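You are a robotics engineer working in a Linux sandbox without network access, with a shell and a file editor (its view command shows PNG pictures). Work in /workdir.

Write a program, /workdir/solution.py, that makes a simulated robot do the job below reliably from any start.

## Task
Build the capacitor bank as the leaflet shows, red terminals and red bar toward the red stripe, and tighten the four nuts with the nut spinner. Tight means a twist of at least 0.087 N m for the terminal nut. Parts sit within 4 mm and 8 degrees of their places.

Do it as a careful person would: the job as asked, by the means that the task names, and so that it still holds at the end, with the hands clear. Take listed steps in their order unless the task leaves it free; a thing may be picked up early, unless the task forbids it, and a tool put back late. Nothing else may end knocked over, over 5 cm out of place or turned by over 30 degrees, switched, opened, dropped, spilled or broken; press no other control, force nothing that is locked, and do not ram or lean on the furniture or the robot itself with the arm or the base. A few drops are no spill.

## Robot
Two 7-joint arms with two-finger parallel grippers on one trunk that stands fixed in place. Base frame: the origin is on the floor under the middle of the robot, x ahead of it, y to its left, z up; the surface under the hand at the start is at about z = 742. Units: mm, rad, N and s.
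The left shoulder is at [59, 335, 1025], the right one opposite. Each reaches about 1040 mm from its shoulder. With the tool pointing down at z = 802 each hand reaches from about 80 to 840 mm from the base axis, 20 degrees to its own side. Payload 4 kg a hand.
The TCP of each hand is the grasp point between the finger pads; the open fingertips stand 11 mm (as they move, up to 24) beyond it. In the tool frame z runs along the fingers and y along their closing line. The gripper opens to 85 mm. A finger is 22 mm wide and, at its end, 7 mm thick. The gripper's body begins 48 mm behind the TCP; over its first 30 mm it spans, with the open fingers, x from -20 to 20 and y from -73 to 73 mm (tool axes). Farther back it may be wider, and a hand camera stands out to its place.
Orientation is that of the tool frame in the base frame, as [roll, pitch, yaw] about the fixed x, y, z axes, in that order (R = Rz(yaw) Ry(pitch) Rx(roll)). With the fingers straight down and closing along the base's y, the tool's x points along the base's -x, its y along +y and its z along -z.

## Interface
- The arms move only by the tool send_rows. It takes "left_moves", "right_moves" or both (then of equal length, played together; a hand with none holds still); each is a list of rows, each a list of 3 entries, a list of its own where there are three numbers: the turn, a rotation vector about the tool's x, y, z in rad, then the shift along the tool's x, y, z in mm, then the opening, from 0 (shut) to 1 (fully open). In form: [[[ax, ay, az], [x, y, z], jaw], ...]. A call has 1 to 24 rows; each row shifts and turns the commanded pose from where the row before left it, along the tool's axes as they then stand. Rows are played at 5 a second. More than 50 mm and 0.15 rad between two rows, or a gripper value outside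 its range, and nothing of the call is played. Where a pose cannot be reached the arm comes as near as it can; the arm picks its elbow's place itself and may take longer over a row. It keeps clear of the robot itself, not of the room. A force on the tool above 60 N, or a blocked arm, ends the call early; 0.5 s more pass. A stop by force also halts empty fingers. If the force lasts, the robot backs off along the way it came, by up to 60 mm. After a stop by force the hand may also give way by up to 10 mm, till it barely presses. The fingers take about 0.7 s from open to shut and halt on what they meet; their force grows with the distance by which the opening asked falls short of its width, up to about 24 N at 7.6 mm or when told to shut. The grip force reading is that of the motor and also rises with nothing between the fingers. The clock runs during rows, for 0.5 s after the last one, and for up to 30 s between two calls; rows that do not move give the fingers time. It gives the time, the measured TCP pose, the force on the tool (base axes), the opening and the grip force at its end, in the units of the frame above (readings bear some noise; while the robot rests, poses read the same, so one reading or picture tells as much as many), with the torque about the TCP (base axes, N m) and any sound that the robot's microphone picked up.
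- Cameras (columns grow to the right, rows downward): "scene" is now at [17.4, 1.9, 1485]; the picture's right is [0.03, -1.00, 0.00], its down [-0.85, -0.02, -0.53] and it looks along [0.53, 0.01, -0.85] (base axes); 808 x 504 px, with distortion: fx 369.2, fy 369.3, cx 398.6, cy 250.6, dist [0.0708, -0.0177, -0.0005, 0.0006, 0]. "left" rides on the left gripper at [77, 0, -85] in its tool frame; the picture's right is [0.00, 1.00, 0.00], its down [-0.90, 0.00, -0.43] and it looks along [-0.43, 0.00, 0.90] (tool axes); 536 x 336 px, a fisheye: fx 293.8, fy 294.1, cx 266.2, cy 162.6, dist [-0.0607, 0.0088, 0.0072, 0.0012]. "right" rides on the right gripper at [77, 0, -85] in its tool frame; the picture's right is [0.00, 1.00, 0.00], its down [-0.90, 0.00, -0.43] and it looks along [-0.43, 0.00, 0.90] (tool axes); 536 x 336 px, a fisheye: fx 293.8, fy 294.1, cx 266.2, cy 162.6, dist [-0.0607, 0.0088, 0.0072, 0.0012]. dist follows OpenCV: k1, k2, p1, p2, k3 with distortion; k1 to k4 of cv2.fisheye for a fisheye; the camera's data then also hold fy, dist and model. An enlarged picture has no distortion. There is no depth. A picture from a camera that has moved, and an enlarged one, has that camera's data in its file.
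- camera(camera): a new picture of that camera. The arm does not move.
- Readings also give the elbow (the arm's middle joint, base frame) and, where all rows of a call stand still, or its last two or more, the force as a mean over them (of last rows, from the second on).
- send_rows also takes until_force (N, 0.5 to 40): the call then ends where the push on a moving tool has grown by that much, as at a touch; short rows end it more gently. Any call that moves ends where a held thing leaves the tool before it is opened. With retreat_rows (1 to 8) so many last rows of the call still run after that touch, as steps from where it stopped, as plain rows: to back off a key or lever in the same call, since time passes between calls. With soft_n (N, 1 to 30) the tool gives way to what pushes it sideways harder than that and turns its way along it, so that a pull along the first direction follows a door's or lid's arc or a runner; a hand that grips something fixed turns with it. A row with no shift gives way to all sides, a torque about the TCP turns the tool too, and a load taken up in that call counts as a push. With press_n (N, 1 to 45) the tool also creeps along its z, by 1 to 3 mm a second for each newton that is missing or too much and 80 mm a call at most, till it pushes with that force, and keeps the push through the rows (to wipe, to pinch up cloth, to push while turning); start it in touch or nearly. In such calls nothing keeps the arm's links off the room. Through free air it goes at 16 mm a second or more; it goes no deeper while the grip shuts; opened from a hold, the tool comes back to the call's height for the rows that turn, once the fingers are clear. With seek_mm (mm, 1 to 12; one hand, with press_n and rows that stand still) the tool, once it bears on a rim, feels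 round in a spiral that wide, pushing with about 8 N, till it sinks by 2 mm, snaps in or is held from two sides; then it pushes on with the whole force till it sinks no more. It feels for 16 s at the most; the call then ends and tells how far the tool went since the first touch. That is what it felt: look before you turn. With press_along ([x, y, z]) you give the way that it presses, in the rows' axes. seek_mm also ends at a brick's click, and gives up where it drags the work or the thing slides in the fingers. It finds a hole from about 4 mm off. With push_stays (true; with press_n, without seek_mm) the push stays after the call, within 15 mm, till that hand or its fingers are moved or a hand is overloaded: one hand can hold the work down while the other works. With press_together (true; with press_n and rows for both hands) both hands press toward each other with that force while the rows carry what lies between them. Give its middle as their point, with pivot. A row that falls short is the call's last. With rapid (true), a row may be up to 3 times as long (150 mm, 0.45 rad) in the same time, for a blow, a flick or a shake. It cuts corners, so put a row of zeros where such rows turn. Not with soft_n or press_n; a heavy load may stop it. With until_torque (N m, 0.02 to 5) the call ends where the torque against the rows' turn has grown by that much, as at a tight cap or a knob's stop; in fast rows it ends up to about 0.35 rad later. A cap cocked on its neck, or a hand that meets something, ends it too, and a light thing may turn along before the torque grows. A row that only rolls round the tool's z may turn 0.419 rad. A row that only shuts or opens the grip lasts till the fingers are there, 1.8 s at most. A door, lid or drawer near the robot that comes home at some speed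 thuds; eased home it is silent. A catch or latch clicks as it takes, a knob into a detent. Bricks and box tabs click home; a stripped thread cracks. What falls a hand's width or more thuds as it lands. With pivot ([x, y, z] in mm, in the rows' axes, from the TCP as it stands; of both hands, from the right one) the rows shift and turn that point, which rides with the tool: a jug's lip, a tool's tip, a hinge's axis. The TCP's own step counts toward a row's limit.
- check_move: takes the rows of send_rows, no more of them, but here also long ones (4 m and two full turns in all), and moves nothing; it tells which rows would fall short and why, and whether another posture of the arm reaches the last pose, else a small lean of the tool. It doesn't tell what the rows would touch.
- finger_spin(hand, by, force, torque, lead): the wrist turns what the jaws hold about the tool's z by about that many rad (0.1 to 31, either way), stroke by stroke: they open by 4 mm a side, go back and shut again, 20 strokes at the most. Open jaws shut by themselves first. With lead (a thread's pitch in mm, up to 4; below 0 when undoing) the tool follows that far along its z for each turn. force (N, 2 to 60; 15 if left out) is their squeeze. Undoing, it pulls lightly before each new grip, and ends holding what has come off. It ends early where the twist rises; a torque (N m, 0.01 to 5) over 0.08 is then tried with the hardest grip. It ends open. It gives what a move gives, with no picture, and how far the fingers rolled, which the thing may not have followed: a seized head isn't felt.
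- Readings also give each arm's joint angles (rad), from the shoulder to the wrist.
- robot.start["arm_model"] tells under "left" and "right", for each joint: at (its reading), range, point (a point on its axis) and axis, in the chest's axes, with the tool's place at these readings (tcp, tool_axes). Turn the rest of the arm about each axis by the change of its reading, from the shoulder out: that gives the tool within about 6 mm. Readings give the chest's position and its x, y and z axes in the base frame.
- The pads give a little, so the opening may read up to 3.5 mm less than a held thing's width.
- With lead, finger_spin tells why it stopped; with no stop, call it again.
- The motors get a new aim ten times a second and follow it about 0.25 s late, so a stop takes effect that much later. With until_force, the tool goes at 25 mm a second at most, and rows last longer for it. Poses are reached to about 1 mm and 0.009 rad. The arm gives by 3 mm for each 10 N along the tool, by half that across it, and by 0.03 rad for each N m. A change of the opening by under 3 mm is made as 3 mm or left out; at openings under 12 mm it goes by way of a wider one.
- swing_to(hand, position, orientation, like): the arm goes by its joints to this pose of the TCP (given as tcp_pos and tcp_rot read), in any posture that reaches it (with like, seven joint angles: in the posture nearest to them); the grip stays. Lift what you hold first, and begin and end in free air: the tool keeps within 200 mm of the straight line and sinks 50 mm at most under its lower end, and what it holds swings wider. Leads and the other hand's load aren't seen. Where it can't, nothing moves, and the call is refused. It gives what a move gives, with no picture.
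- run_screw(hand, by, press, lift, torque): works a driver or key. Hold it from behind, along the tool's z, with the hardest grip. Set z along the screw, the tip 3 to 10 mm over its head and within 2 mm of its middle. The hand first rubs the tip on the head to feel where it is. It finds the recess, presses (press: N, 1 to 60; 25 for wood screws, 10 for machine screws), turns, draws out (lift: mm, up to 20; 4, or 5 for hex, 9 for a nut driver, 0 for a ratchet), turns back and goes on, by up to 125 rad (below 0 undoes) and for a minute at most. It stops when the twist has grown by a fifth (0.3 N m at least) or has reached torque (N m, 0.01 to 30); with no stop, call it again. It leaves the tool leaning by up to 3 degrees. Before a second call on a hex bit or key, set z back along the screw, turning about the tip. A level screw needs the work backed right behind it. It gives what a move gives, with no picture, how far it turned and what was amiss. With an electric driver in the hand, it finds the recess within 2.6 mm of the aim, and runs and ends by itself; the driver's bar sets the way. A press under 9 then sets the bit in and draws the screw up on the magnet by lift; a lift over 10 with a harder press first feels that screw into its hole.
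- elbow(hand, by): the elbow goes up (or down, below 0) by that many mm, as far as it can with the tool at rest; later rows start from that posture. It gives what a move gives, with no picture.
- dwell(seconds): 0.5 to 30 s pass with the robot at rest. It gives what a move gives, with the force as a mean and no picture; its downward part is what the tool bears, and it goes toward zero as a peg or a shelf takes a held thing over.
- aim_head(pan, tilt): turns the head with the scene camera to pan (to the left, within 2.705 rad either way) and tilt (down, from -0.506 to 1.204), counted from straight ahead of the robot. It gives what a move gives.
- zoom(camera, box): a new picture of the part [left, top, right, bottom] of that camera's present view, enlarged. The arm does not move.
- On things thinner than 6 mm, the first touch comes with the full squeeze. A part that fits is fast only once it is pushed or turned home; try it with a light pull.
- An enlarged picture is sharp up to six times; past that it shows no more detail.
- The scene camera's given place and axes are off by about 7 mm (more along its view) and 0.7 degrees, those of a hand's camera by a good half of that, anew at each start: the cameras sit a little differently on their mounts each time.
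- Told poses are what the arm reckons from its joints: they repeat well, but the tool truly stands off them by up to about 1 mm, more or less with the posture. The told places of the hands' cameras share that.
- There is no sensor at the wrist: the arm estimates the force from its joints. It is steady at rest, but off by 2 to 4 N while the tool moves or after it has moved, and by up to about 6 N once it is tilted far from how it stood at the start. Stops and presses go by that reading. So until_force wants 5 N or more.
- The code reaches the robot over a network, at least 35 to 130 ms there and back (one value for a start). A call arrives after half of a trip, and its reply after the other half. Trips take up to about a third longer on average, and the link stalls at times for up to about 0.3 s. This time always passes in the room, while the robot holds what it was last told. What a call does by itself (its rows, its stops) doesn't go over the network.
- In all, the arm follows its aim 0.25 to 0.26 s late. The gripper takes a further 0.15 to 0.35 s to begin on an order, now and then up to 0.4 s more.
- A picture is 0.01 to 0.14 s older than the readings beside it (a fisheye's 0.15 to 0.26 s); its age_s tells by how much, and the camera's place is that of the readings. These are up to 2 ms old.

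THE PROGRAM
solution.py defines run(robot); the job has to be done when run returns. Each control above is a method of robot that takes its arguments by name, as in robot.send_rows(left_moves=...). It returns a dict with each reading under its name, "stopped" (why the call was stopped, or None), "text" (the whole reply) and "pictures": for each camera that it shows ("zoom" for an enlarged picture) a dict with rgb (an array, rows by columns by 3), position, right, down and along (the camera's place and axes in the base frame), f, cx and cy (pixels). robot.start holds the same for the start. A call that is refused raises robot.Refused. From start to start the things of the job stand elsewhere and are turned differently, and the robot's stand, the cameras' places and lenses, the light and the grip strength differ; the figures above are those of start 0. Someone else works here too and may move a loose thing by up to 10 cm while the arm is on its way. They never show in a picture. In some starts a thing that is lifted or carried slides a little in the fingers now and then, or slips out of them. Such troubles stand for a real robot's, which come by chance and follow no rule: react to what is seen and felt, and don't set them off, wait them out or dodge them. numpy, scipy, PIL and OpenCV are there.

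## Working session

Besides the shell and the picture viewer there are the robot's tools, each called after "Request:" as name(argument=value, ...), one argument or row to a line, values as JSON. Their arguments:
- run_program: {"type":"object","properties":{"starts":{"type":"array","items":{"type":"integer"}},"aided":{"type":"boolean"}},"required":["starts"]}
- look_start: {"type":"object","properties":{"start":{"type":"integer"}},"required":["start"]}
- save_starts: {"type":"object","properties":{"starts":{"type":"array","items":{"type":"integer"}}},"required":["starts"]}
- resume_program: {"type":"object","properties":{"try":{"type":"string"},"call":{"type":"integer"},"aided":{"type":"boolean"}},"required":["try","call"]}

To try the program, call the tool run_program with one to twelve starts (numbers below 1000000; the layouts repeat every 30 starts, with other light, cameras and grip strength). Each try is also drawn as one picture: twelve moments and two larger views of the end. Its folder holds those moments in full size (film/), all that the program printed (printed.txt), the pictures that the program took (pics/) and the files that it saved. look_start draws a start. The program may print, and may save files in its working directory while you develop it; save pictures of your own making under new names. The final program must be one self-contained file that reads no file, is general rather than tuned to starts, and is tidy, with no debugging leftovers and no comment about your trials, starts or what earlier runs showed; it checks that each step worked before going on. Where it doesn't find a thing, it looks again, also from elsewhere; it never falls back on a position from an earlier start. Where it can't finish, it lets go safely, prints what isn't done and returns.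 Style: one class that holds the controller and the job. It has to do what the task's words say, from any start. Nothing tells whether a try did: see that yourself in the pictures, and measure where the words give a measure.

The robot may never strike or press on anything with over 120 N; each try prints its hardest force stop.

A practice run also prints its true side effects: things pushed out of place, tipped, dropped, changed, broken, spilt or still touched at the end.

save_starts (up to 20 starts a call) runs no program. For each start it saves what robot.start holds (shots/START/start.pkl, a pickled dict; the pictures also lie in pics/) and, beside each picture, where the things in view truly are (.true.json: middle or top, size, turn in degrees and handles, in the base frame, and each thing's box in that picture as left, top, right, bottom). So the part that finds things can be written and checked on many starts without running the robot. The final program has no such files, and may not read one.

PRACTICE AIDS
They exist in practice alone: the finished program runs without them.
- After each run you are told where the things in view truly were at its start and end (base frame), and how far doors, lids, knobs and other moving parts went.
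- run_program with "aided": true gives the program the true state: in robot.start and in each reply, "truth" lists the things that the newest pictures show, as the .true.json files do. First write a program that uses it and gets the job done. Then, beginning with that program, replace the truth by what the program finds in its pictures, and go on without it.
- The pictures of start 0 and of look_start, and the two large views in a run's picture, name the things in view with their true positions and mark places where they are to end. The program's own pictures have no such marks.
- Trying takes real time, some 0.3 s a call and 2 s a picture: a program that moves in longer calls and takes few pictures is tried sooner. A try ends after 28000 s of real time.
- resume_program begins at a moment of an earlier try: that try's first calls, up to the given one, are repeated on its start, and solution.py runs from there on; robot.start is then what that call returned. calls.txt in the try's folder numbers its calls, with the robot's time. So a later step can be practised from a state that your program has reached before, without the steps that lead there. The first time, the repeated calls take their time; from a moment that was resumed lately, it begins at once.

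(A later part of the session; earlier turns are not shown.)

View /tmp/a.png

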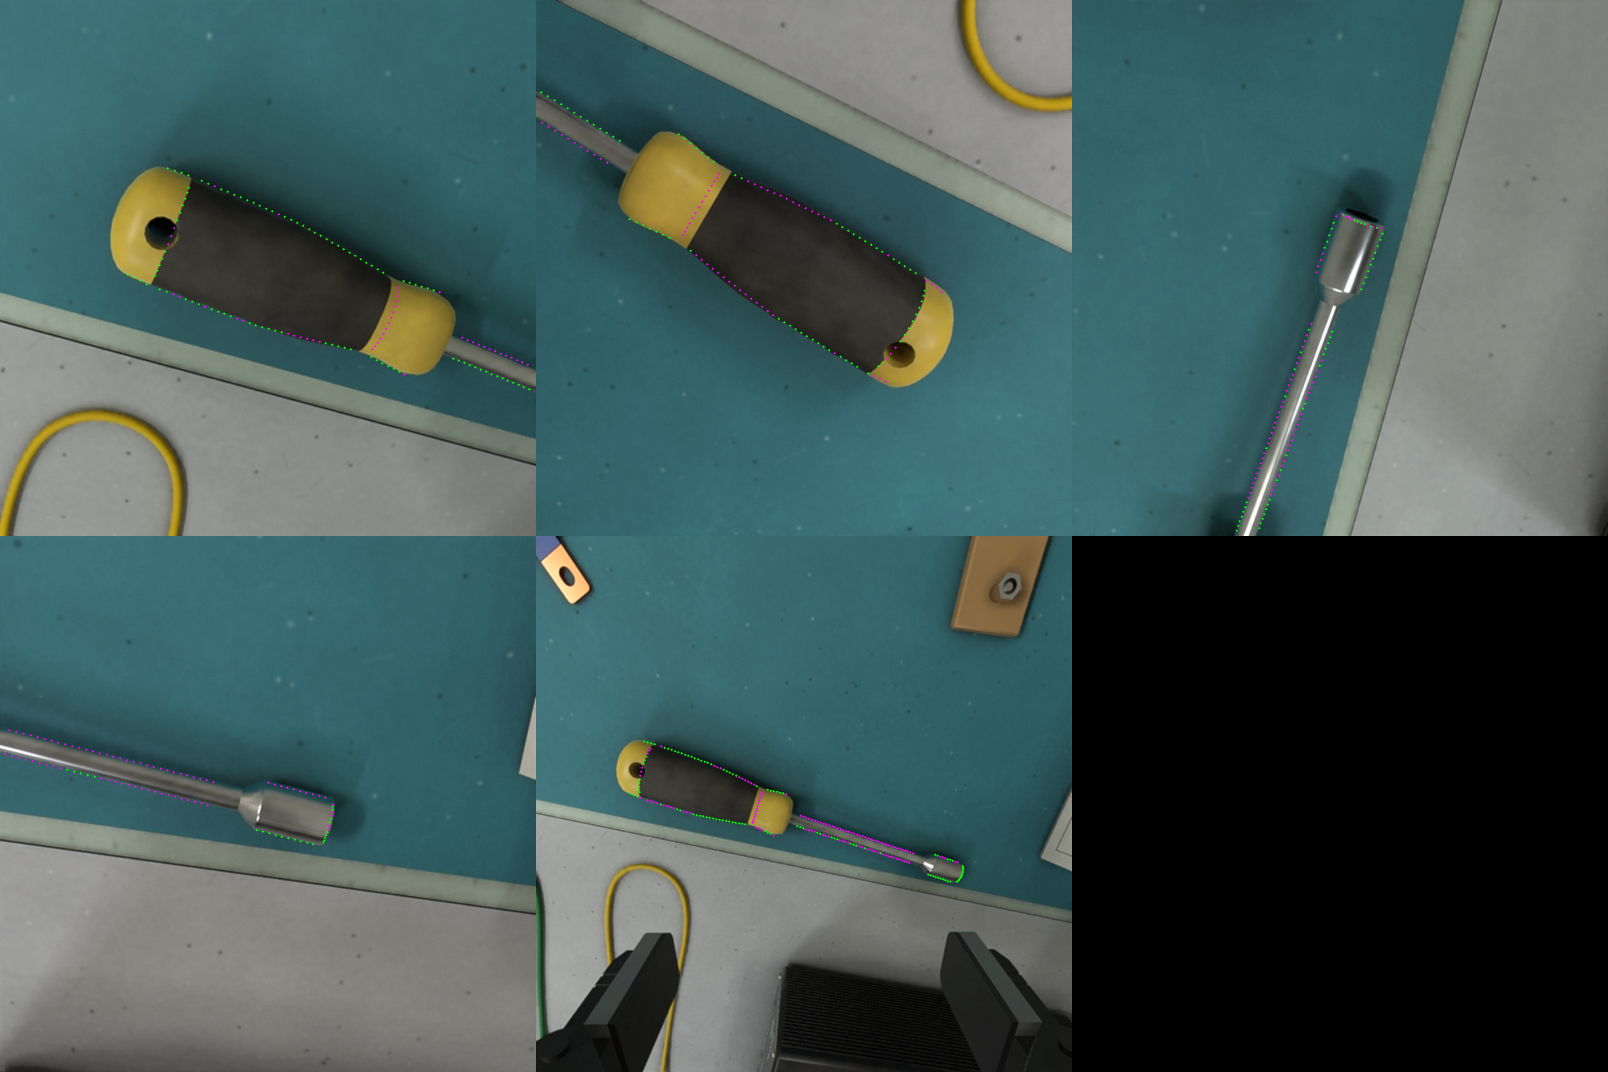

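```bash
cd /workdir; ls; ls runs; cat src/main.py
```

```text
__pycache__
dev
mk.sh
mont.py
pics
runs
shots
solution.py
src
start0
001_start0
003_start1
004_start1
005_start1
006_start1
007_start30
008_start33
008_start35
008_start41
008_start42
009_start43
010_start43
011_start43
"""Builds the capacitor bank from its leaflet and tightens the four nuts with the nut spinner."""
import cv2
import numpy as np
from numpy.linalg import inv, norm
from scipy.spatial.transform import Rotation

HANDS = ("left", "right")
SIDE = {"left": 1, "right": -1}
SHOULDER = {"left": np.array([59.0, 335.0, 1025.0]), "right": np.array([59.0, -335.0, 1025.0])}
UPPER_ARM, FOREARM, WRIST_TO_TCP = 420.8, 314.4, 309.0
TABLE = 742.0
CRUISE = TABLE + 210
FULL_OPENING = 85.0
MAT = np.array([0.52, 1.0, 1.06], np.float32)
LEAFLET_LEAN = 0.51

# The parts, in mm. A part's frame lies in the middle of its underside; the plate's stripe is toward its -y.
RINGS = (-31.0, 31.0)
ROWS = (-11.0, 11.0)
PEGS = (-63.0, -21.0, 21.0, 63.0)
BARS = ("red bar", "blue bar")
PLATE_TOP, CAN_TOP, COLLAR_TOP, STUD_TOP = 5.0, 80.0, 85.3, 96.0
PEG_TOP, NUT_HEIGHT = 15.7, 4.8
LOOSE = ("leaflet", "plate", "holder", "spinner", "barrier", "red bar", "blue bar", "capacitor 1", "capacitor 2")
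REST = {"spinner": 14.5}

# The spinner's frame lies on its axis in the yellow collar, with x toward the socket.
SPINNER_REAR, SPINNER_TIP = -95.0, 134.0
SPINNER_SIDES = [(-86, -80, (16, 16.5), "yellow"), (-76, -16, (16.5, 16.5, 16.2, 14.5, 12.5), "dark"), (-9, 3, (12.5, 13.7), "yellow"),
                 (16, 98, (3.5, 3.5), "grey"), (114, 132, (7.3, 7.3), "grey")]
SPINNER_BANDS = [(-79, 16, 1, "yellow", "dark"), (-12, 12.2, -1, "yellow", "dark"), (134, 7.2, 1, "grey", "any")]


def frame(position=(0, 0, 0), turn=(0, 0, 0)):
    """The 4 x 4 frame with that origin and rotation vector."""
    result = np.eye(4)
    result[:3, :3] = Rotation.from_rotvec(turn).as_matrix()
    result[:3, 3] = position
    return result


def flat(x, y, z, yaw=0.0):
    return frame((x, y, z), (0, 0, yaw))


def downward(x, y, z, yaw):
    """A tool frame with the fingers straight down and its x axis toward yaw."""
    return flat(x, y, z, yaw) @ frame(turn=(np.pi, 0, 0))


def lifted(pose, by):
    return frame((0, 0, by)) @ pose


def turn_of(pose):
    return Rotation.from_matrix(pose[:3, :3]).as_rotvec()


def yaw_of(pose):
    return np.arctan2(pose[1, 0], pose[0, 0])


def wrap(angle):
    return (angle + np.pi) % (2 * np.pi) - np.pi


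def place(pose, points):
    return np.asarray(points, float) @ pose[:3, :3].T + pose[:3, 3]


def project(view, points):
    seen = place(inv(view["camera"]), points)
    return seen[..., :2] / np.maximum(seen[..., 2:], 1.0) * view["f"] + view["centre"]


def ramp(value, low, high):
    return np.clip((value - low) / (high - low), 0, 1)


def colour_maps(rgb):
    """How well each pixel fits each colour; rgb is scaled so that the mat reads as MAT."""
    red, green, blue = cv2.split(cv2.GaussianBlur(rgb, (0, 0), 0.9))
    total = red + green + blue + 0.25
    warm, yellow, light = (red - (green + blue) / 2) / total, (green - blue) / total, total / 2.83
    neutral = ramp(abs(warm - 0.02), 0.13, 0.08) * ramp(abs(yellow - 0.02), 0.10, 0.06)
    maps = {
        "blue": ramp(yellow, -0.07, -0.13),
        "red": ramp(warm - 1.5 * yellow, 0.15, 0.28),
        "reddish": ramp(warm - 1.5 * yellow, 0.02, 0.08) * ramp(warm, 0.03, 0.09),
        "tan": ramp(warm, 0.05, 0.11) * ramp(yellow, 0.03, 0.07) * ramp(yellow, 0.27, 0.21),
        "yellow": ramp(yellow, 0.14, 0.20),
        "grey": neutral * ramp(yellow, 0.06, 0.03),
        "light": neutral * ramp(light, 0.9, 1.25),
        "dark": neutral * ramp(light, 1.15, 0.85),
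    }
    maps["mat"] = ramp(warm, -0.06, -0.12) * (1 - maps["blue"])
    maps["not mat"] = 1 - maps["mat"]
    maps["not light"] = 1 - maps["light"]
    maps["any"] = np.full_like(light, 0.5)
    return maps


def contour(x, y, half_x, half_y, corner, z, spacing=2.0):
    """Points round a level rectangle with rounded corners (or a circle), and their outward normals."""
    points, normals = [], []
    for quarter in range(4):
        axes = flat(0, 0, 0, quarter * np.pi / 2)[:3, :3]
        out, across = (half_x, half_y) if quarter % 2 == 0 else (half_y, half_x)
        for part in shares(2 * (across - corner) / spacing):
            points.append(axes @ (out, (2 * part - 1) * (across - corner), 0))
            normals.append(axes[:, 0])
        for angle in shares(corner * np.pi / 2 / spacing) * np.pi / 2:
            normals.append(axes @ (np.cos(angle), np.sin(angle), 0))
            points.append(axes @ (out - corner, across - corner, 0) + corner * normals[-1])
    return np.array(points) + (x, y, z), np.array(normals)


def circle(x, y, radius, z, spacing=2.0):
    return contour(x, y, radius, radius, radius, z, spacing)


def shares(count):
    """The middles of about count equal shares of the span from 0 to 1."""
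    return (np.arange(round(count)) + 0.5) / max(1, round(count))


def grid(xs, ys, zs):
    return np.array([(x, y, z) for x in xs for y in ys for z in zs], float)


def on_leaflet(xs, heights):
    points = grid(xs, [0], heights)
    points[:, 1] = LEAFLET_LEAN * points[:, 2]
    return points


MOUNT = frame((77, 0, -85), (0, -0.4447, 0)) @ flat(0, 0, 0, np.pi / 2)


def bar_patches(colour):
    return [(colour, grid([-17, -12, -6, 0, 6, 12, 17], [-2, 3], [3]), 1.5),
            ("tan", grid([-38, -24, 24, 38], [-3, 3], [3]), 1),
            ("not mat", grid([-6, 0, 6], [-5.2], [15, 24]), 0.7),
            ("mat", contour(0, 0, 45, 11, 2, 1, 9)[0], 0.7)]


# What each kind of thing looks like: (colour, points in its own frame, weight).
PATCHES = {
    "plate": [("grey", np.vstack([grid([-69, 69], [-25, -8, 8, 25], [4]), grid([-55, -25, 0, 25, 55], [36], [4])]), 1),
              ("reddish", grid(np.arange(-45, 46, 10), [-36.5], [4]), 1),
              ("mat", contour(0, 0, 80, 47, 2, 2, 18)[0], 1)],
    "capacitor": [("reddish", circle(0, 0, 22.3, 80, 9)[0], 1),
                  ("dark", np.vstack([grid([-14, 14], [-3, 3, 9], [80]), grid([-9, 9], [2], [80])]), 1),
                  ("red", circle(0, -11, 7.8, 80, 4)[0], 0.7),
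                  ("not mat", grid([0], [0], [35, 45, 55]), 0.5),
                  ("mat", circle(0, 0, 33, 45, 12)[0], 0.7)],
    "barrier": [("light", np.vstack([grid([-42, -19, 0, 19, 42], [-19, -9, 9, 19], [3]), grid([-31, 31], [-20, 20], [3])]), 1.5),
                ("not light", grid([-33, -29, 29, 33], [-11, 11], [2]), 1),
                ("mat", contour(0, 0, 50, 27, 2, 1, 12)[0], 1)],
    "red bar": bar_patches("red"),
    "blue bar": bar_patches("blue"),
    "holder": [("tan", grid([-76, -52, -42, -32, -10, 0, 10, 32, 42, 52, 76], [-13, 13], [8]), 2),
               ("mat", contour(0, 0, 85, 24, 2, 4, 16)[0], 1)],
    "nut": [("grey", circle(0, 0, 4.2, 5, 2)[0], 2), ("mat", circle(0, 0, 10, 2, 5)[0], 1)],
    "spinner": [("yellow", grid([-90, -84], [-8, 8], [4]), 1),
                ("dark", grid([-65, -52, -39, -26], [-9, 0, 9], [4]), 1),
                ("yellow", grid([-5, 3], [-7, 0, 7], [4]), 1),
                ("not mat", grid(np.arange(25, 130, 10), [0], [-1]), 1),
                ("mat", grid(np.arange(25, 100, 12), [-8, 8], [-1]), 1)],
    "leaflet": [("light", np.vstack([on_leaflet(np.arange(-195, 196, 30), [8]), on_leaflet([-204, 204], [30, 60, 90])]), 2),
                ("not light", on_leaflet([-45, -15, 15, 90, 135, 180], [55]), 1),
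                ("mat", grid(np.arange(-195, 196, 30), [-8], [0]), 1),
                ("not light", on_leaflet([-218, 218], [10, 25, 40]), 0.4)],
}

BAR_SOLIDS = [(0, 0, 41, 7, 0, 2.7, 2), (0, -5.2, 8.5, 1.2, 0, 26.5, 0)]

# The room that each kind of thing takes up: (x, y, half length, half width, bottom, top, corner radius).
SOLIDS = {
    "plate": [(0, 0, 75, 42, 0, PLATE_TOP, 0)] + [(x, 0, 29.5, 29.5, 0, 27, 29.5) for x in RINGS],
    "capacitor": [(0, 0, 24.5, 24.5, 0, 80, 24.5)] + [(0, y, 5.9, 5.9, 80, COLLAR_TOP, 5.9) for y in ROWS]
                 + [(0, y, 3, 3, COLLAR_TOP, STUD_TOP, 3) for y in ROWS],
    "barrier": [(0, 0, 46, 23, 0, 2.5, 3), (0, 0, 45, 1.25, 0, 10, 0), (0, 0, 15, 1.25, 0, 22, 0)],
    "red bar": BAR_SOLIDS,
    "blue bar": BAR_SOLIDS,
    "holder": [(0, 0, 80, 18, 0, 8, 0)] + [(x, 0, 4, 4, 8, PEG_TOP, 4) for x in PEGS],
    "nut": [(0, 0, 5.4, 5.4, 0, NUT_HEIGHT, 5.4)],
    "stud": [(0, 0, 3, 3, -10, 0, 3)],
    "spinner": [(-42.5, 0, 52.5, 17, -15, 15, 10), (122, 0, 12, 4.5, -4.5, 4.5, 0), (60, 0, 50, 2, -2, 2, 0)],
    "leaflet": [(0, 97 + LEAFLET_LEAN * z / 2, 210, 97 - LEAFLET_LEAN * z / 2, z, z + 22, 0) for z in range(0, 264, 22)],
}

# How each kind is taken: the point between the fingertips, its width there, the opening to come with,
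# and the yaws that the tool may have, all in the thing's own frame.
GRIPS = {
    "capacitor": ((0, 0, 54), 50, 70, np.radians([0, 180, 25, -25, 155, -155])),
    "barrier": ((0, 0, 9), 2.5, 20, np.radians([0, 180])),
    "red bar": ((0, -5.2, 16), 2.5, 16, np.radians([0, 180])),
    "blue bar": ((0, -5.2, 16), 2.5, 16, np.radians([0, 180])),
    "nut": ((0, 0, 0.3), 10, 20, np.radians(np.arange(30, 360, 60))),
    "spinner": ((0, 0, -10), 27, 50, np.radians([0])),
}


def kind_of(name):
    return name.rstrip(" 1234")


def top_of(kind):
    return max(solid[5] for solid in SOLIDS[kind])


def radius_of(kind):
    return max(np.hypot(abs(x) + half_x - corner, abs(y) + half_y - corner) + corner
               for x, y, half_x, half_y, _, _, corner in SOLIDS[kind])


def grasp_on(kind, yaw):
    """The tool's frame in the frame of the thing that it holds."""
    (x, y, z), width, _, _ = GRIPS[kind]
    return downward(x, y, z + fingertip(width), yaw)


def fingertip(opening):
    """How far the fingertips stand beyond the TCP."""
    return np.sqrt(57 ** 2 - (opening / 2 - 6.3) ** 2) - 33


def gripper_solids(opening):
    inner, tip = opening / 2, fingertip(opening)
    solids = [(0, 0, 20, 73, -78, -48, 0), (0, 0, 45, 45, -200, -78, 45), (55, 0, 15, 45, -150, -120, 0),
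              (84, 0, 18, 22, -120, -78, 0), (0, 0, 20, min(73, inner + 50), -50, tip - 52, 0)]
    for side in (-1, 1):
        solids += [(0, side * (inner + 3.5), 11, 3.5, tip - 37.5, tip, 0),
                   (0, side * (inner + 9.5), 8, 3, tip - 37.5, tip - 6, 0),
                   (0, side * (inner + 15), 14, 15, tip - 52, tip - 37.5, 0)]
    return solids


def clearance(points, pose, solids):
    """How far each point is from the solids of a thing in that pose; below zero inside them."""
    local = place(inv(pose), points)
    nearest = np.full(local.shape[:-1], np.inf)
    for x, y, half_x, half_y, bottom, top, corner in solids:
        beyond = abs(local[..., :2] - (x, y)) - (half_x - corner, half_y - corner)
        aside = norm(np.maximum(beyond, 0), axis=-1) + np.minimum(beyond.max(axis=-1), 0) - corner
        over = np.maximum(bottom - local[..., 2], local[..., 2] - top)
        distance = np.hypot(np.maximum(aside, 0), np.maximum(over, 0)) + np.minimum(np.maximum(aside, over), 0)
        nearest = np.minimum(nearest, distance)
    return nearest


def level_edge(outline, inside, outside="any", keep=slice(None)):
    """An edge to look for: its points, their tangents and outward normals, and the colours on its two sides."""
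    points, normals = outline[0][keep], outline[1][keep]
    return points, np.cross((0, 0, 1), normals), normals, inside, outside


def facing(outline, eye):
    return np.sum((eye - outline[0]) * outline[1], axis=1) > 0


def far_edge(outline, eye, inside, outside="any"):
    return level_edge(outline, inside, outside, ~facing(outline, eye))


def slab_edge(outline, thickness, eye, inside, keep=slice(None)):
    """The border of a flat piece: the foot of the sides that face the eye, and the top of the others."""
    points = outline[0] + np.outer(~facing(outline, eye), (0, 0, thickness))
    return level_edge((points, outline[1]), inside, keep=keep)


def hole(outline):
    return outline[0], -outline[1]


def flanks(centres, axis, radius, eye, inside, outside="any"):
    """The two side lines of a round rod as the eye sees them."""
    toward = np.cross(axis, np.cross(eye - centres, axis))
    distance = norm(toward, axis=1, keepdims=True)
    toward, cosine = toward / distance, np.minimum(np.reshape(radius, (-1, 1)) / distance, 1)
    normals = [cosine * toward + side * np.sqrt(1 - cosine ** 2) * np.cross(axis, toward) for side in (-1, 1)]
    points = np.vstack([centres + np.reshape(radius, (-1, 1)) * normal for normal in normals])
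    return points, np.tile(axis, (len(points), 1)).astype(float), np.vstack(normals), inside, outside


def hexagon(z):
    turns = [flat(0, 0, z, side * np.pi / 3) for side in range(6)]
    points = np.vstack([place(turn, grid([5], np.linspace(-2, 2, 5), [0])) for turn in turns])
    return points, np.repeat([turn[:3, 0] for turn in turns], 5, axis=0)


def edges(kind, eye):
    """The edges by which a thing is measured, as seen from eye; all in the thing's own frame."""
    if kind == "plate":
        found = [far_edge(contour(0, 0, 74.3, 41.3, 1, 4.9, 4), eye, "not mat", "mat"),
                 level_edge(contour(0, -36.5, 50, 3.4, 0, PLATE_TOP, 4), "reddish", "grey")]
        for x in RINGS:
            found += [far_edge(circle(x, 0, 30, 28.2, 4), eye, "dark"), far_edge(hole(circle(x, 0, 25.6, 27.3, 4)), eye, "dark")]
        return found
    if kind == "capacitor":
        found = [far_edge(circle(0, 0, 24.8, 78, 3), eye, "reddish"),
                 level_edge(hole(circle(0, 0, 19.6, 79.8, 3)), "reddish", "dark"),
                 level_edge(circle(0, ROWS[0], 9.1, 80.3, 1.5), "red")]
        return found + [far_edge(circle(0, y, 5.9, COLLAR_TOP - 0.5, 1.5), eye, "grey") for y in ROWS]
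    if kind == "barrier":
        return [slab_edge(contour(0, 0, 46, 23, 3, 0, 3), 2.5, eye, "light")] + [
            slab_edge(hole(contour(x, y, 7.5, 6.3, 6.3, 0)), 2.5, eye, "light") for x in RINGS for y in ROWS]
    if kind in BARS:
        outline = contour(0, 0, 41, 7, 2, 0, 1.5)
        return [slab_edge(outline, 2.7, eye, "tan", abs(outline[0][:, 0]) > 22),
                level_edge(contour(0, -5.2, 8.5, 1.25, 0, 26.6, 1.2), "tan")] + [
            slab_edge(hole(contour(x, 0, 4.5, 3.5, 3.5, 0, 1.5)), 2.7, eye, "tan") for x in RINGS]
    if kind == "holder":
        return [slab_edge(contour(0, 0, 80, 18, 1, 0, 4), 7.5, eye, "tan")]
    if kind == "nut":
        return [level_edge(hexagon(NUT_HEIGHT), "grey")]
    if kind == "stud":
        return [level_edge(circle(0, 0, 2.2, 0, 0.6), "any"), far_edge(circle(0, 0, 2.9, -0.8, 0.6), eye, "grey"),
                flanks(grid([0], [0], np.arange(-4.5, -1, 0.6)), (0, 0, 1), 2.9, eye, "grey")]
    found = []
    for first, last, radii, colour in SPINNER_SIDES:
        stations = np.arange(first, last + 1, 2.0)
        radius = np.interp(stations, np.linspace(first, last, len(radii)), radii)
        found.append(flanks(grid(stations, [0], [0]), (1, 0, 0), radius, eye, colour))
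< truncated lines 350-548 >
...S[kind]))
            best_yaw[score > best] = yaw
            best = np.maximum(best, score)
        places = []
        for _ in range(count):
            i, j = np.unravel_index(best.argmax(), best.shape)
            places.append((best[i, j], flat(xs[i + pad], ys[j + pad], height, best_yaw[i, j])))
            best[np.hypot(*np.ogrid[-i:rows - i, -j:columns - j]) * cell < 35] = 0
        return places

    @staticmethod
    def find_edges(view, kind, pose, span, blockers):
        """Looks up to span mm to both sides of the thing's edges.

        Returns, for each edge point in plain view: the point, the pixel where the edge was found,
        the edge's normal in mm per pixel, and how clear the edge was (0 to 1).
        """
        eye = view["camera"][:3, 3]
        if "maps" not in view:
            view["maps"], view["smooth"] = colour_maps(view["rgb"]), cv2.GaussianBlur(view["rgb"], (0, 0), 0.8)
        results = []
        for points, tangents, normals, inside, outside in edges(kind, place(inv(pose), eye)):
            spots = place(pose, points)
            distance = norm(eye - spots, axis=1, keepdims=True)
            steps = np.r_[1.5:30:1.5, 30:90:3]
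            rays = spots[:, None] + steps[:, None] * ((eye - spots) / distance)[:, None]
            pixels = project(view, spots)
            clear = ((pixels > 4) & (pixels < np.array(view["rgb"].shape[1::-1]) - 5)).all(axis=1)
            for other, solids in [(pose, SOLIDS[kind][1:])] + blockers:
                clear &= (clearance(rays, other, solids) > np.minimum(0.12 * steps - 0.3, 1.2)).all(axis=1)
            if not clear.any():
                continue
            along = project(view, place(pose, points + 0.05 * tangents)) - pixels
            across = along[:, ::-1] * (1, -1) / norm(along, axis=1, keepdims=True)
            across *= np.sign(np.sum(across * (project(view, place(pose, points + 0.05 * normals)) - pixels), axis=1))[:, None]
            points, pixels, across, scale = points[clear], pixels[clear], across[clear], distance[clear] / view["f"]
            limit = int(np.ceil(2 * max(span / scale.mean(), 2)))
            offsets = np.arange(-limit - 6, limit + 7) / 2
            probes = (pixels[:, None] + offsets[:, None] * across[:, None]).astype(np.float32)
            colour, inner, outer = (cv2.remap(image, probes, None, cv2.INTER_CUBIC, borderMode=cv2.BORDER_REPLICATE)
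                                    for image in (view["smooth"], view["maps"][inside], view["maps"][outside]))
            step = colour[:, 8:-4] - colour[:, 4:-8]
            step -= 0.5 * step.mean(axis=2, keepdims=True)
            strength = norm(step, axis=2)
            likely = (0.15 + inner[:, :-12].clip(0, 1)) * (1.15 - inner[:, 12:].clip(0, 1)) * (0.5 + outer[:, 12:].clip(0, 1))
            peak = (strength >= np.roll(strength, 1, axis=1)) & (strength >= np.roll(strength, -1, axis=1))
            merit = peak * np.minimum(strength / 0.15, 1 + 0.3 * strength) * likely
            best = (merit * np.exp(-0.7 * np.linspace(-1, 1, 2 * limit + 1) ** 2))[:, 1:-1].argmax(axis=1) + 1
            each = np.arange(len(best))
            before, at, after = (strength[each, best + shift] for shift in (-1, 0, 1))
            offset = offsets[best + 6] + 0.25 * np.clip((before - after) / np.minimum(before - 2 * at + after, -1e-6), -2, 2)
            results.append((points, pixels + offset[:, None] * across, across * scale, ramp(merit[each, best], 0.04, 0.3)))
        if not results:
            return np.zeros((0, 3)), np.zeros((0, 2)), np.zeros((0, 2)), np.zeros(0)
        return tuple(np.concatenate(column) for column in zip(*results))

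    def fit(self, views, kind, guess, spread, spans=(4, 2, 1, 0.7), blockers=(), camera_spread=(0,) * 6):
        """Fits a thing's edges to the pictures.

        spread tells how far off guess may be, along and about its own axes, and camera_spread the same
        for the camera's mount. Returns the pose, the share of its edges that agree, and the mount's change.
        """
        spread = np.r_[spread, camera_spread]
        free = np.flatnonzero(spread)

        def moved(values):
            change = np.zeros(12)
            change[free] = values * spread[free]
            return guess @ frame(change[:3], change[3:6]), frame(change[6:9], change[9:])

        def misses(values):
            pose, mount = moved(values)
            return np.concatenate([
                np.sum((project(dict(view, camera=view["camera"] @ mount), place(pose, points)) - pixels) * normals, axis=1)
                for view, (points, pixels, normals, _) in zip(views, found)])

        values = np.zeros(len(free))
        for span in spans:
            pose, mount = moved(values)
            found = []
            for view in views:
                shifted = dict(view, camera=view["camera"] @ mount)
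                found.append(self.find_edges(shifted, kind, pose, span, list(blockers) + view["gripper"]))
                view.update(maps=shifted["maps"], smooth=shifted["smooth"])
            clarity = np.concatenate([columns[3] for columns in found])
            if len(clarity) < 8:
                return guess, 0.0, np.eye(4)
            for tolerance in np.array([0.6, 0.4, 0.25, 0.25]) * span:
                miss = misses(values)
                slopes = np.column_stack([(misses(values + 1e-4 * unit) - miss) / 1e-4 for unit in np.eye(len(free))])
                weights = clarity / (1 + (miss / tolerance) ** 2) ** 2 * 2000 * len(views) / len(miss)
                values -= np.linalg.solve(slopes.T * weights @ slopes + np.eye(len(free)), slopes.T * weights @ miss + values)
        pose, mount = moved(values)
        return pose, np.mean((clarity > 0.3) & (abs(misses(values)) < 0.45)), mount

    # Finding things

    def loose(self):
        """The things that lie on the mat."""
        in_hand = [name for name, _ in self.held.values()]
        return [name for name in LOOSE if name not in self.mounted + in_hand]

    def obstacles(self, *but):
        in_hand = [name for name, _ in self.held.values()]
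        return [(pose, SOLIDS[kind_of(name)]) for name, pose in self.things.items() if name not in list(but) + in_hand]

    def vacant(self, pose, *but):
        """Whether no other thing is known to stand in that place."""
        return all(clearance(pose[:3, 3] + (0, 0, 2), *obstacle) > 0 for obstacle in self.obstacles(*but))

    def survey(self):
        """Looks over the mat with the head's camera and notes where the loose things lie."""
        for hand in HANDS:
            self.park(hand)
        self.call("aim_head", pan=0.0, tilt=1.0)
        lens = self.lens["scene"]
        box = np.tile([lens["cx"], lens["cy"]], 2) + lens["f"] * np.array([-0.62, -0.45, 0.62, 0.33])
        self.overview = self.zoom("scene", box)
        names = self.loose()
        for name in names:
            self.things.pop(name, None)
        for name in names:
            kind = kind_of(name)
            for score, pose in self.search(self.overview, kind, (200, -460), (860, 400), TABLE + REST.get(kind, 0), 5):
                if score > 0.45 and self.vacant(pose):
                    self.things[name] = pose
                    break

    def measure(self, hand, name, view, slack=2.0):
        """Refines the pose of a thing that lies about where it is noted; tells whether it is there."""
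        kind, guess = kind_of(name), self.things[name]
        blockers = [(self.things[other], SOLIDS[kind_of(other)]) for other in self.mounted if other != name]
        spread = (slack, slack, 0.5 if hand in self.correction else 6, 0, 0, slack / radius_of(kind))
        guesses = [guess, guess @ flat(0, 0, 0, np.pi)] if kind in BARS and name not in self.mounted else [guess]
        spans = [span for span in (6, 4, 2.5, 1.5, 1, 0.7) if span <= max(1.6 * slack, 1.5)]
        pose, agreement, _ = max((self.fit([view], kind, start, spread, spans, blockers) for start in guesses),
                                 key=lambda result: result[1])
        if agreement > 0.55:
            self.things[name] = pose
        return agreement > 0.55

    def sight(self, hand, name, position):
        """Looks with the hand's camera for a loose thing at or near position."""
        kind = kind_of(name)
        roll = np.clip(self.roll(hand, self.tool(hand)), -2.5, 2.5)
        self.travel(hand, self.above(hand, position, CRUISE, roll))
        view = self.look(hand, np.r_[position[:2], TABLE], 200)
        places = self.search(view, kind, position[:2] - 125, position[:2] + 125, self.level[hand] + REST.get(kind, 0), 3)
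        for score, pose in places:
            self.things[name] = pose
            if score > 0.55 and self.vacant(pose, *self.loose()[1:]) and self.measure(hand, name, view, 4):
                return hand in self.correction or self.calibrate(hand, name)
        del self.things[name]
        return False

    def calibrate(self, hand, name):
        """Finds how the hand's camera sits on its mount by looking at one thing from several poses."""
        kind, pose = kind_of(name), self.things[name]
        middle = place(pose, (0, 0, CAN_TOP if kind == "capacitor" else 0))
        first = 1.6 * np.sign(self.roll(hand, self.tool(hand)))
        views = []
        for roll, height, tilts in ((first, 1000, [0]), (0, CRUISE, [0.35, -0.35]), (-first, 890, [0])):
            station = self.above(hand, middle, height, roll)
            self.travel(hand, station)
            for tilt in tilts:
                self.move(hand, station @ frame(turn=(tilt, 0, 0)))
                views.append(self.look(hand, middle, radius_of(kind) + 25))
            self.move(hand, station)
        pose, agreement, change = self.fit(views, kind, pose, (10, 10, 10, 0, 0, 0.05), (14, 10, 7, 4, 2, 1, 0.7, 0.7),
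                                           camera_spread=(5, 5, 5, 0.01, 0.01, 0.01))
        if agreement < 0.7:
            return False
        self.correction[hand], self.things[name] = change, pose
        self.level[hand] = pose[2, 3] - REST.get(kind, 0)
        return True

    def nearer_hand(self, position):
        return min(HANDS, key=lambda hand: self.bearing(hand, position)[0] - 120 * (hand == "left"))

    def use(self, hand):
        self.park(HANDS[hand == "left"])

    def find(self, name, hand=None):
        """Locates a loose thing: where it was last seen, else from the head, else by sweeping the mat."""
        for attempt in range(3):
            if attempt or name not in self.things:
                self.survey()
            if name in self.things:
                position = self.things[name][:3, 3]
                seeker = hand or self.nearer_hand(position)
                self.use(seeker)
                if self.sight(seeker, name, position):
                    return seeker
        for position in grid([330, 500, 650], [220, 40, -140, -320], [TABLE]):
            seeker = self.nearer_hand(position)
            self.use(seeker)
            if self.sight(seeker, name, position):
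                return seeker
        raise RuntimeError(f"the {name} is nowhere to be seen")

    # Handling things

    def room(self, tool, opening, *but):
        """How much room the gripper has to the things around it in that pose."""
        points = np.vstack([grid(np.linspace(x - half_x, x + half_x, 3), np.linspace(y - half_y, y + half_y, 2 + int(half_y / 6)),
                                 np.linspace(bottom, top, 4))
                            for x, y, half_x, half_y, bottom, top, corner in gripper_solids(opening) if not corner])
        return min(clearance(place(tool, points), *obstacle).min() for obstacle in self.obstacles(*but))

    def ease(self, hand, tool, opening, *but):
        """How well the hand can work in that pose: below zero it cannot, and one is as good as it gets."""
        distance = self.bearing(hand, tool[:3, 3])[0]
        return min(1, (self.reach(tool[2, 3] + 30) - distance) / 40, (distance - 215) / 40,
                   (2.95 - abs(self.roll(hand, tool))) / 0.4, self.room(tool, opening, *but) / 15)

    def plan(self, name, seats):
        """The best hand, grasp and seat for taking a thing to one of these seats, and how good they are."""
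        kind = kind_of(name)
        _, width, opening, yaws = GRIPS[kind]
        options = []
        for hand in HANDS:
            for rank, yaw in enumerate(yaws):
                grasp = grasp_on(kind, yaw)
                taking = self.ease(hand, self.things[name] @ grasp, opening, name)
                for seat in seats:
                    ease = min(taking, self.ease(hand, seat @ grasp, width, name, *self.mounted))
                    turning = abs(self.roll(hand, self.things[name] @ grasp) - self.roll(hand, seat @ grasp))
                    merit = min(ease, 0.7) + 0.3 * (hand in self.correction) - 0.03 * rank - 0.02 * turning if ease > 0 else ease - 1
                    options.append((merit, ease, hand, grasp, seat))
        return max(options, key=lambda option: option[0])[1:]

    def pick(self, hand, name, grasp):
        """Takes a thing that has just been found; tells whether it is in the hand."""
        kind = kind_of(name)
        (_, _, depth), width, opening, _ = GRIPS[kind]
        over = top_of(kind) - depth + 8
        self.opening[hand] = opening
        self.travel(hand, self.things[name] @ grasp)
        self.move(hand, lifted(self.things[name] @ grasp, over + 20))
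        middle = place(self.things[name], (0, 0, CAN_TOP if kind == "capacitor" else 0))
        if not self.measure(hand, name, self.look(hand, middle, radius_of(kind) + 12)):
            return False
        goal = self.things[name] @ grasp
        self.settle(hand, lifted(goal, over), 0.5)
        if self.lower(hand, goal) < 1.5:
            self.settle(hand, goal, 0.4)
            if width - 4.5 < self.grip(hand, 0) < width + 2:
                self.held[hand] = name, inv(grasp)
                self.move(hand, lifted(self.tool(hand), over + 10), 15)
                return True
            self.grip(hand, opening)
        self.move(hand, lifted(self.tool(hand), over + 10))
        return False

    def check_hold(self, hand):
        """Measures how the held thing sits in the fingers; tells whether it is still there."""
        name, hold = self.held[hand]
        kind = kind_of(name)
        middle = (0, 0, CAN_TOP if kind == "capacitor" else 0)
        view = self.look(hand, place(self.tool(hand) @ hold, middle), radius_of(kind) + 10)
        pose, agreement, _ = self.fit([view], kind, self.tool(hand) @ hold, (1.5, 1.5, 1.5, 0.002, 0.01, 0.03))
        if agreement > 0.5:
            self.held[hand] = name, inv(self.tool(hand)) @ pose
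        return agreement > 0.5

    def let_go(self, hand, opening, rise=40):
        name, hold = self.held.pop(hand)
        self.things[name] = self.tool(hand) @ hold
        self.grip(hand, opening)
        self.move(hand, lifted(self.tool(hand), rise), 15)
```

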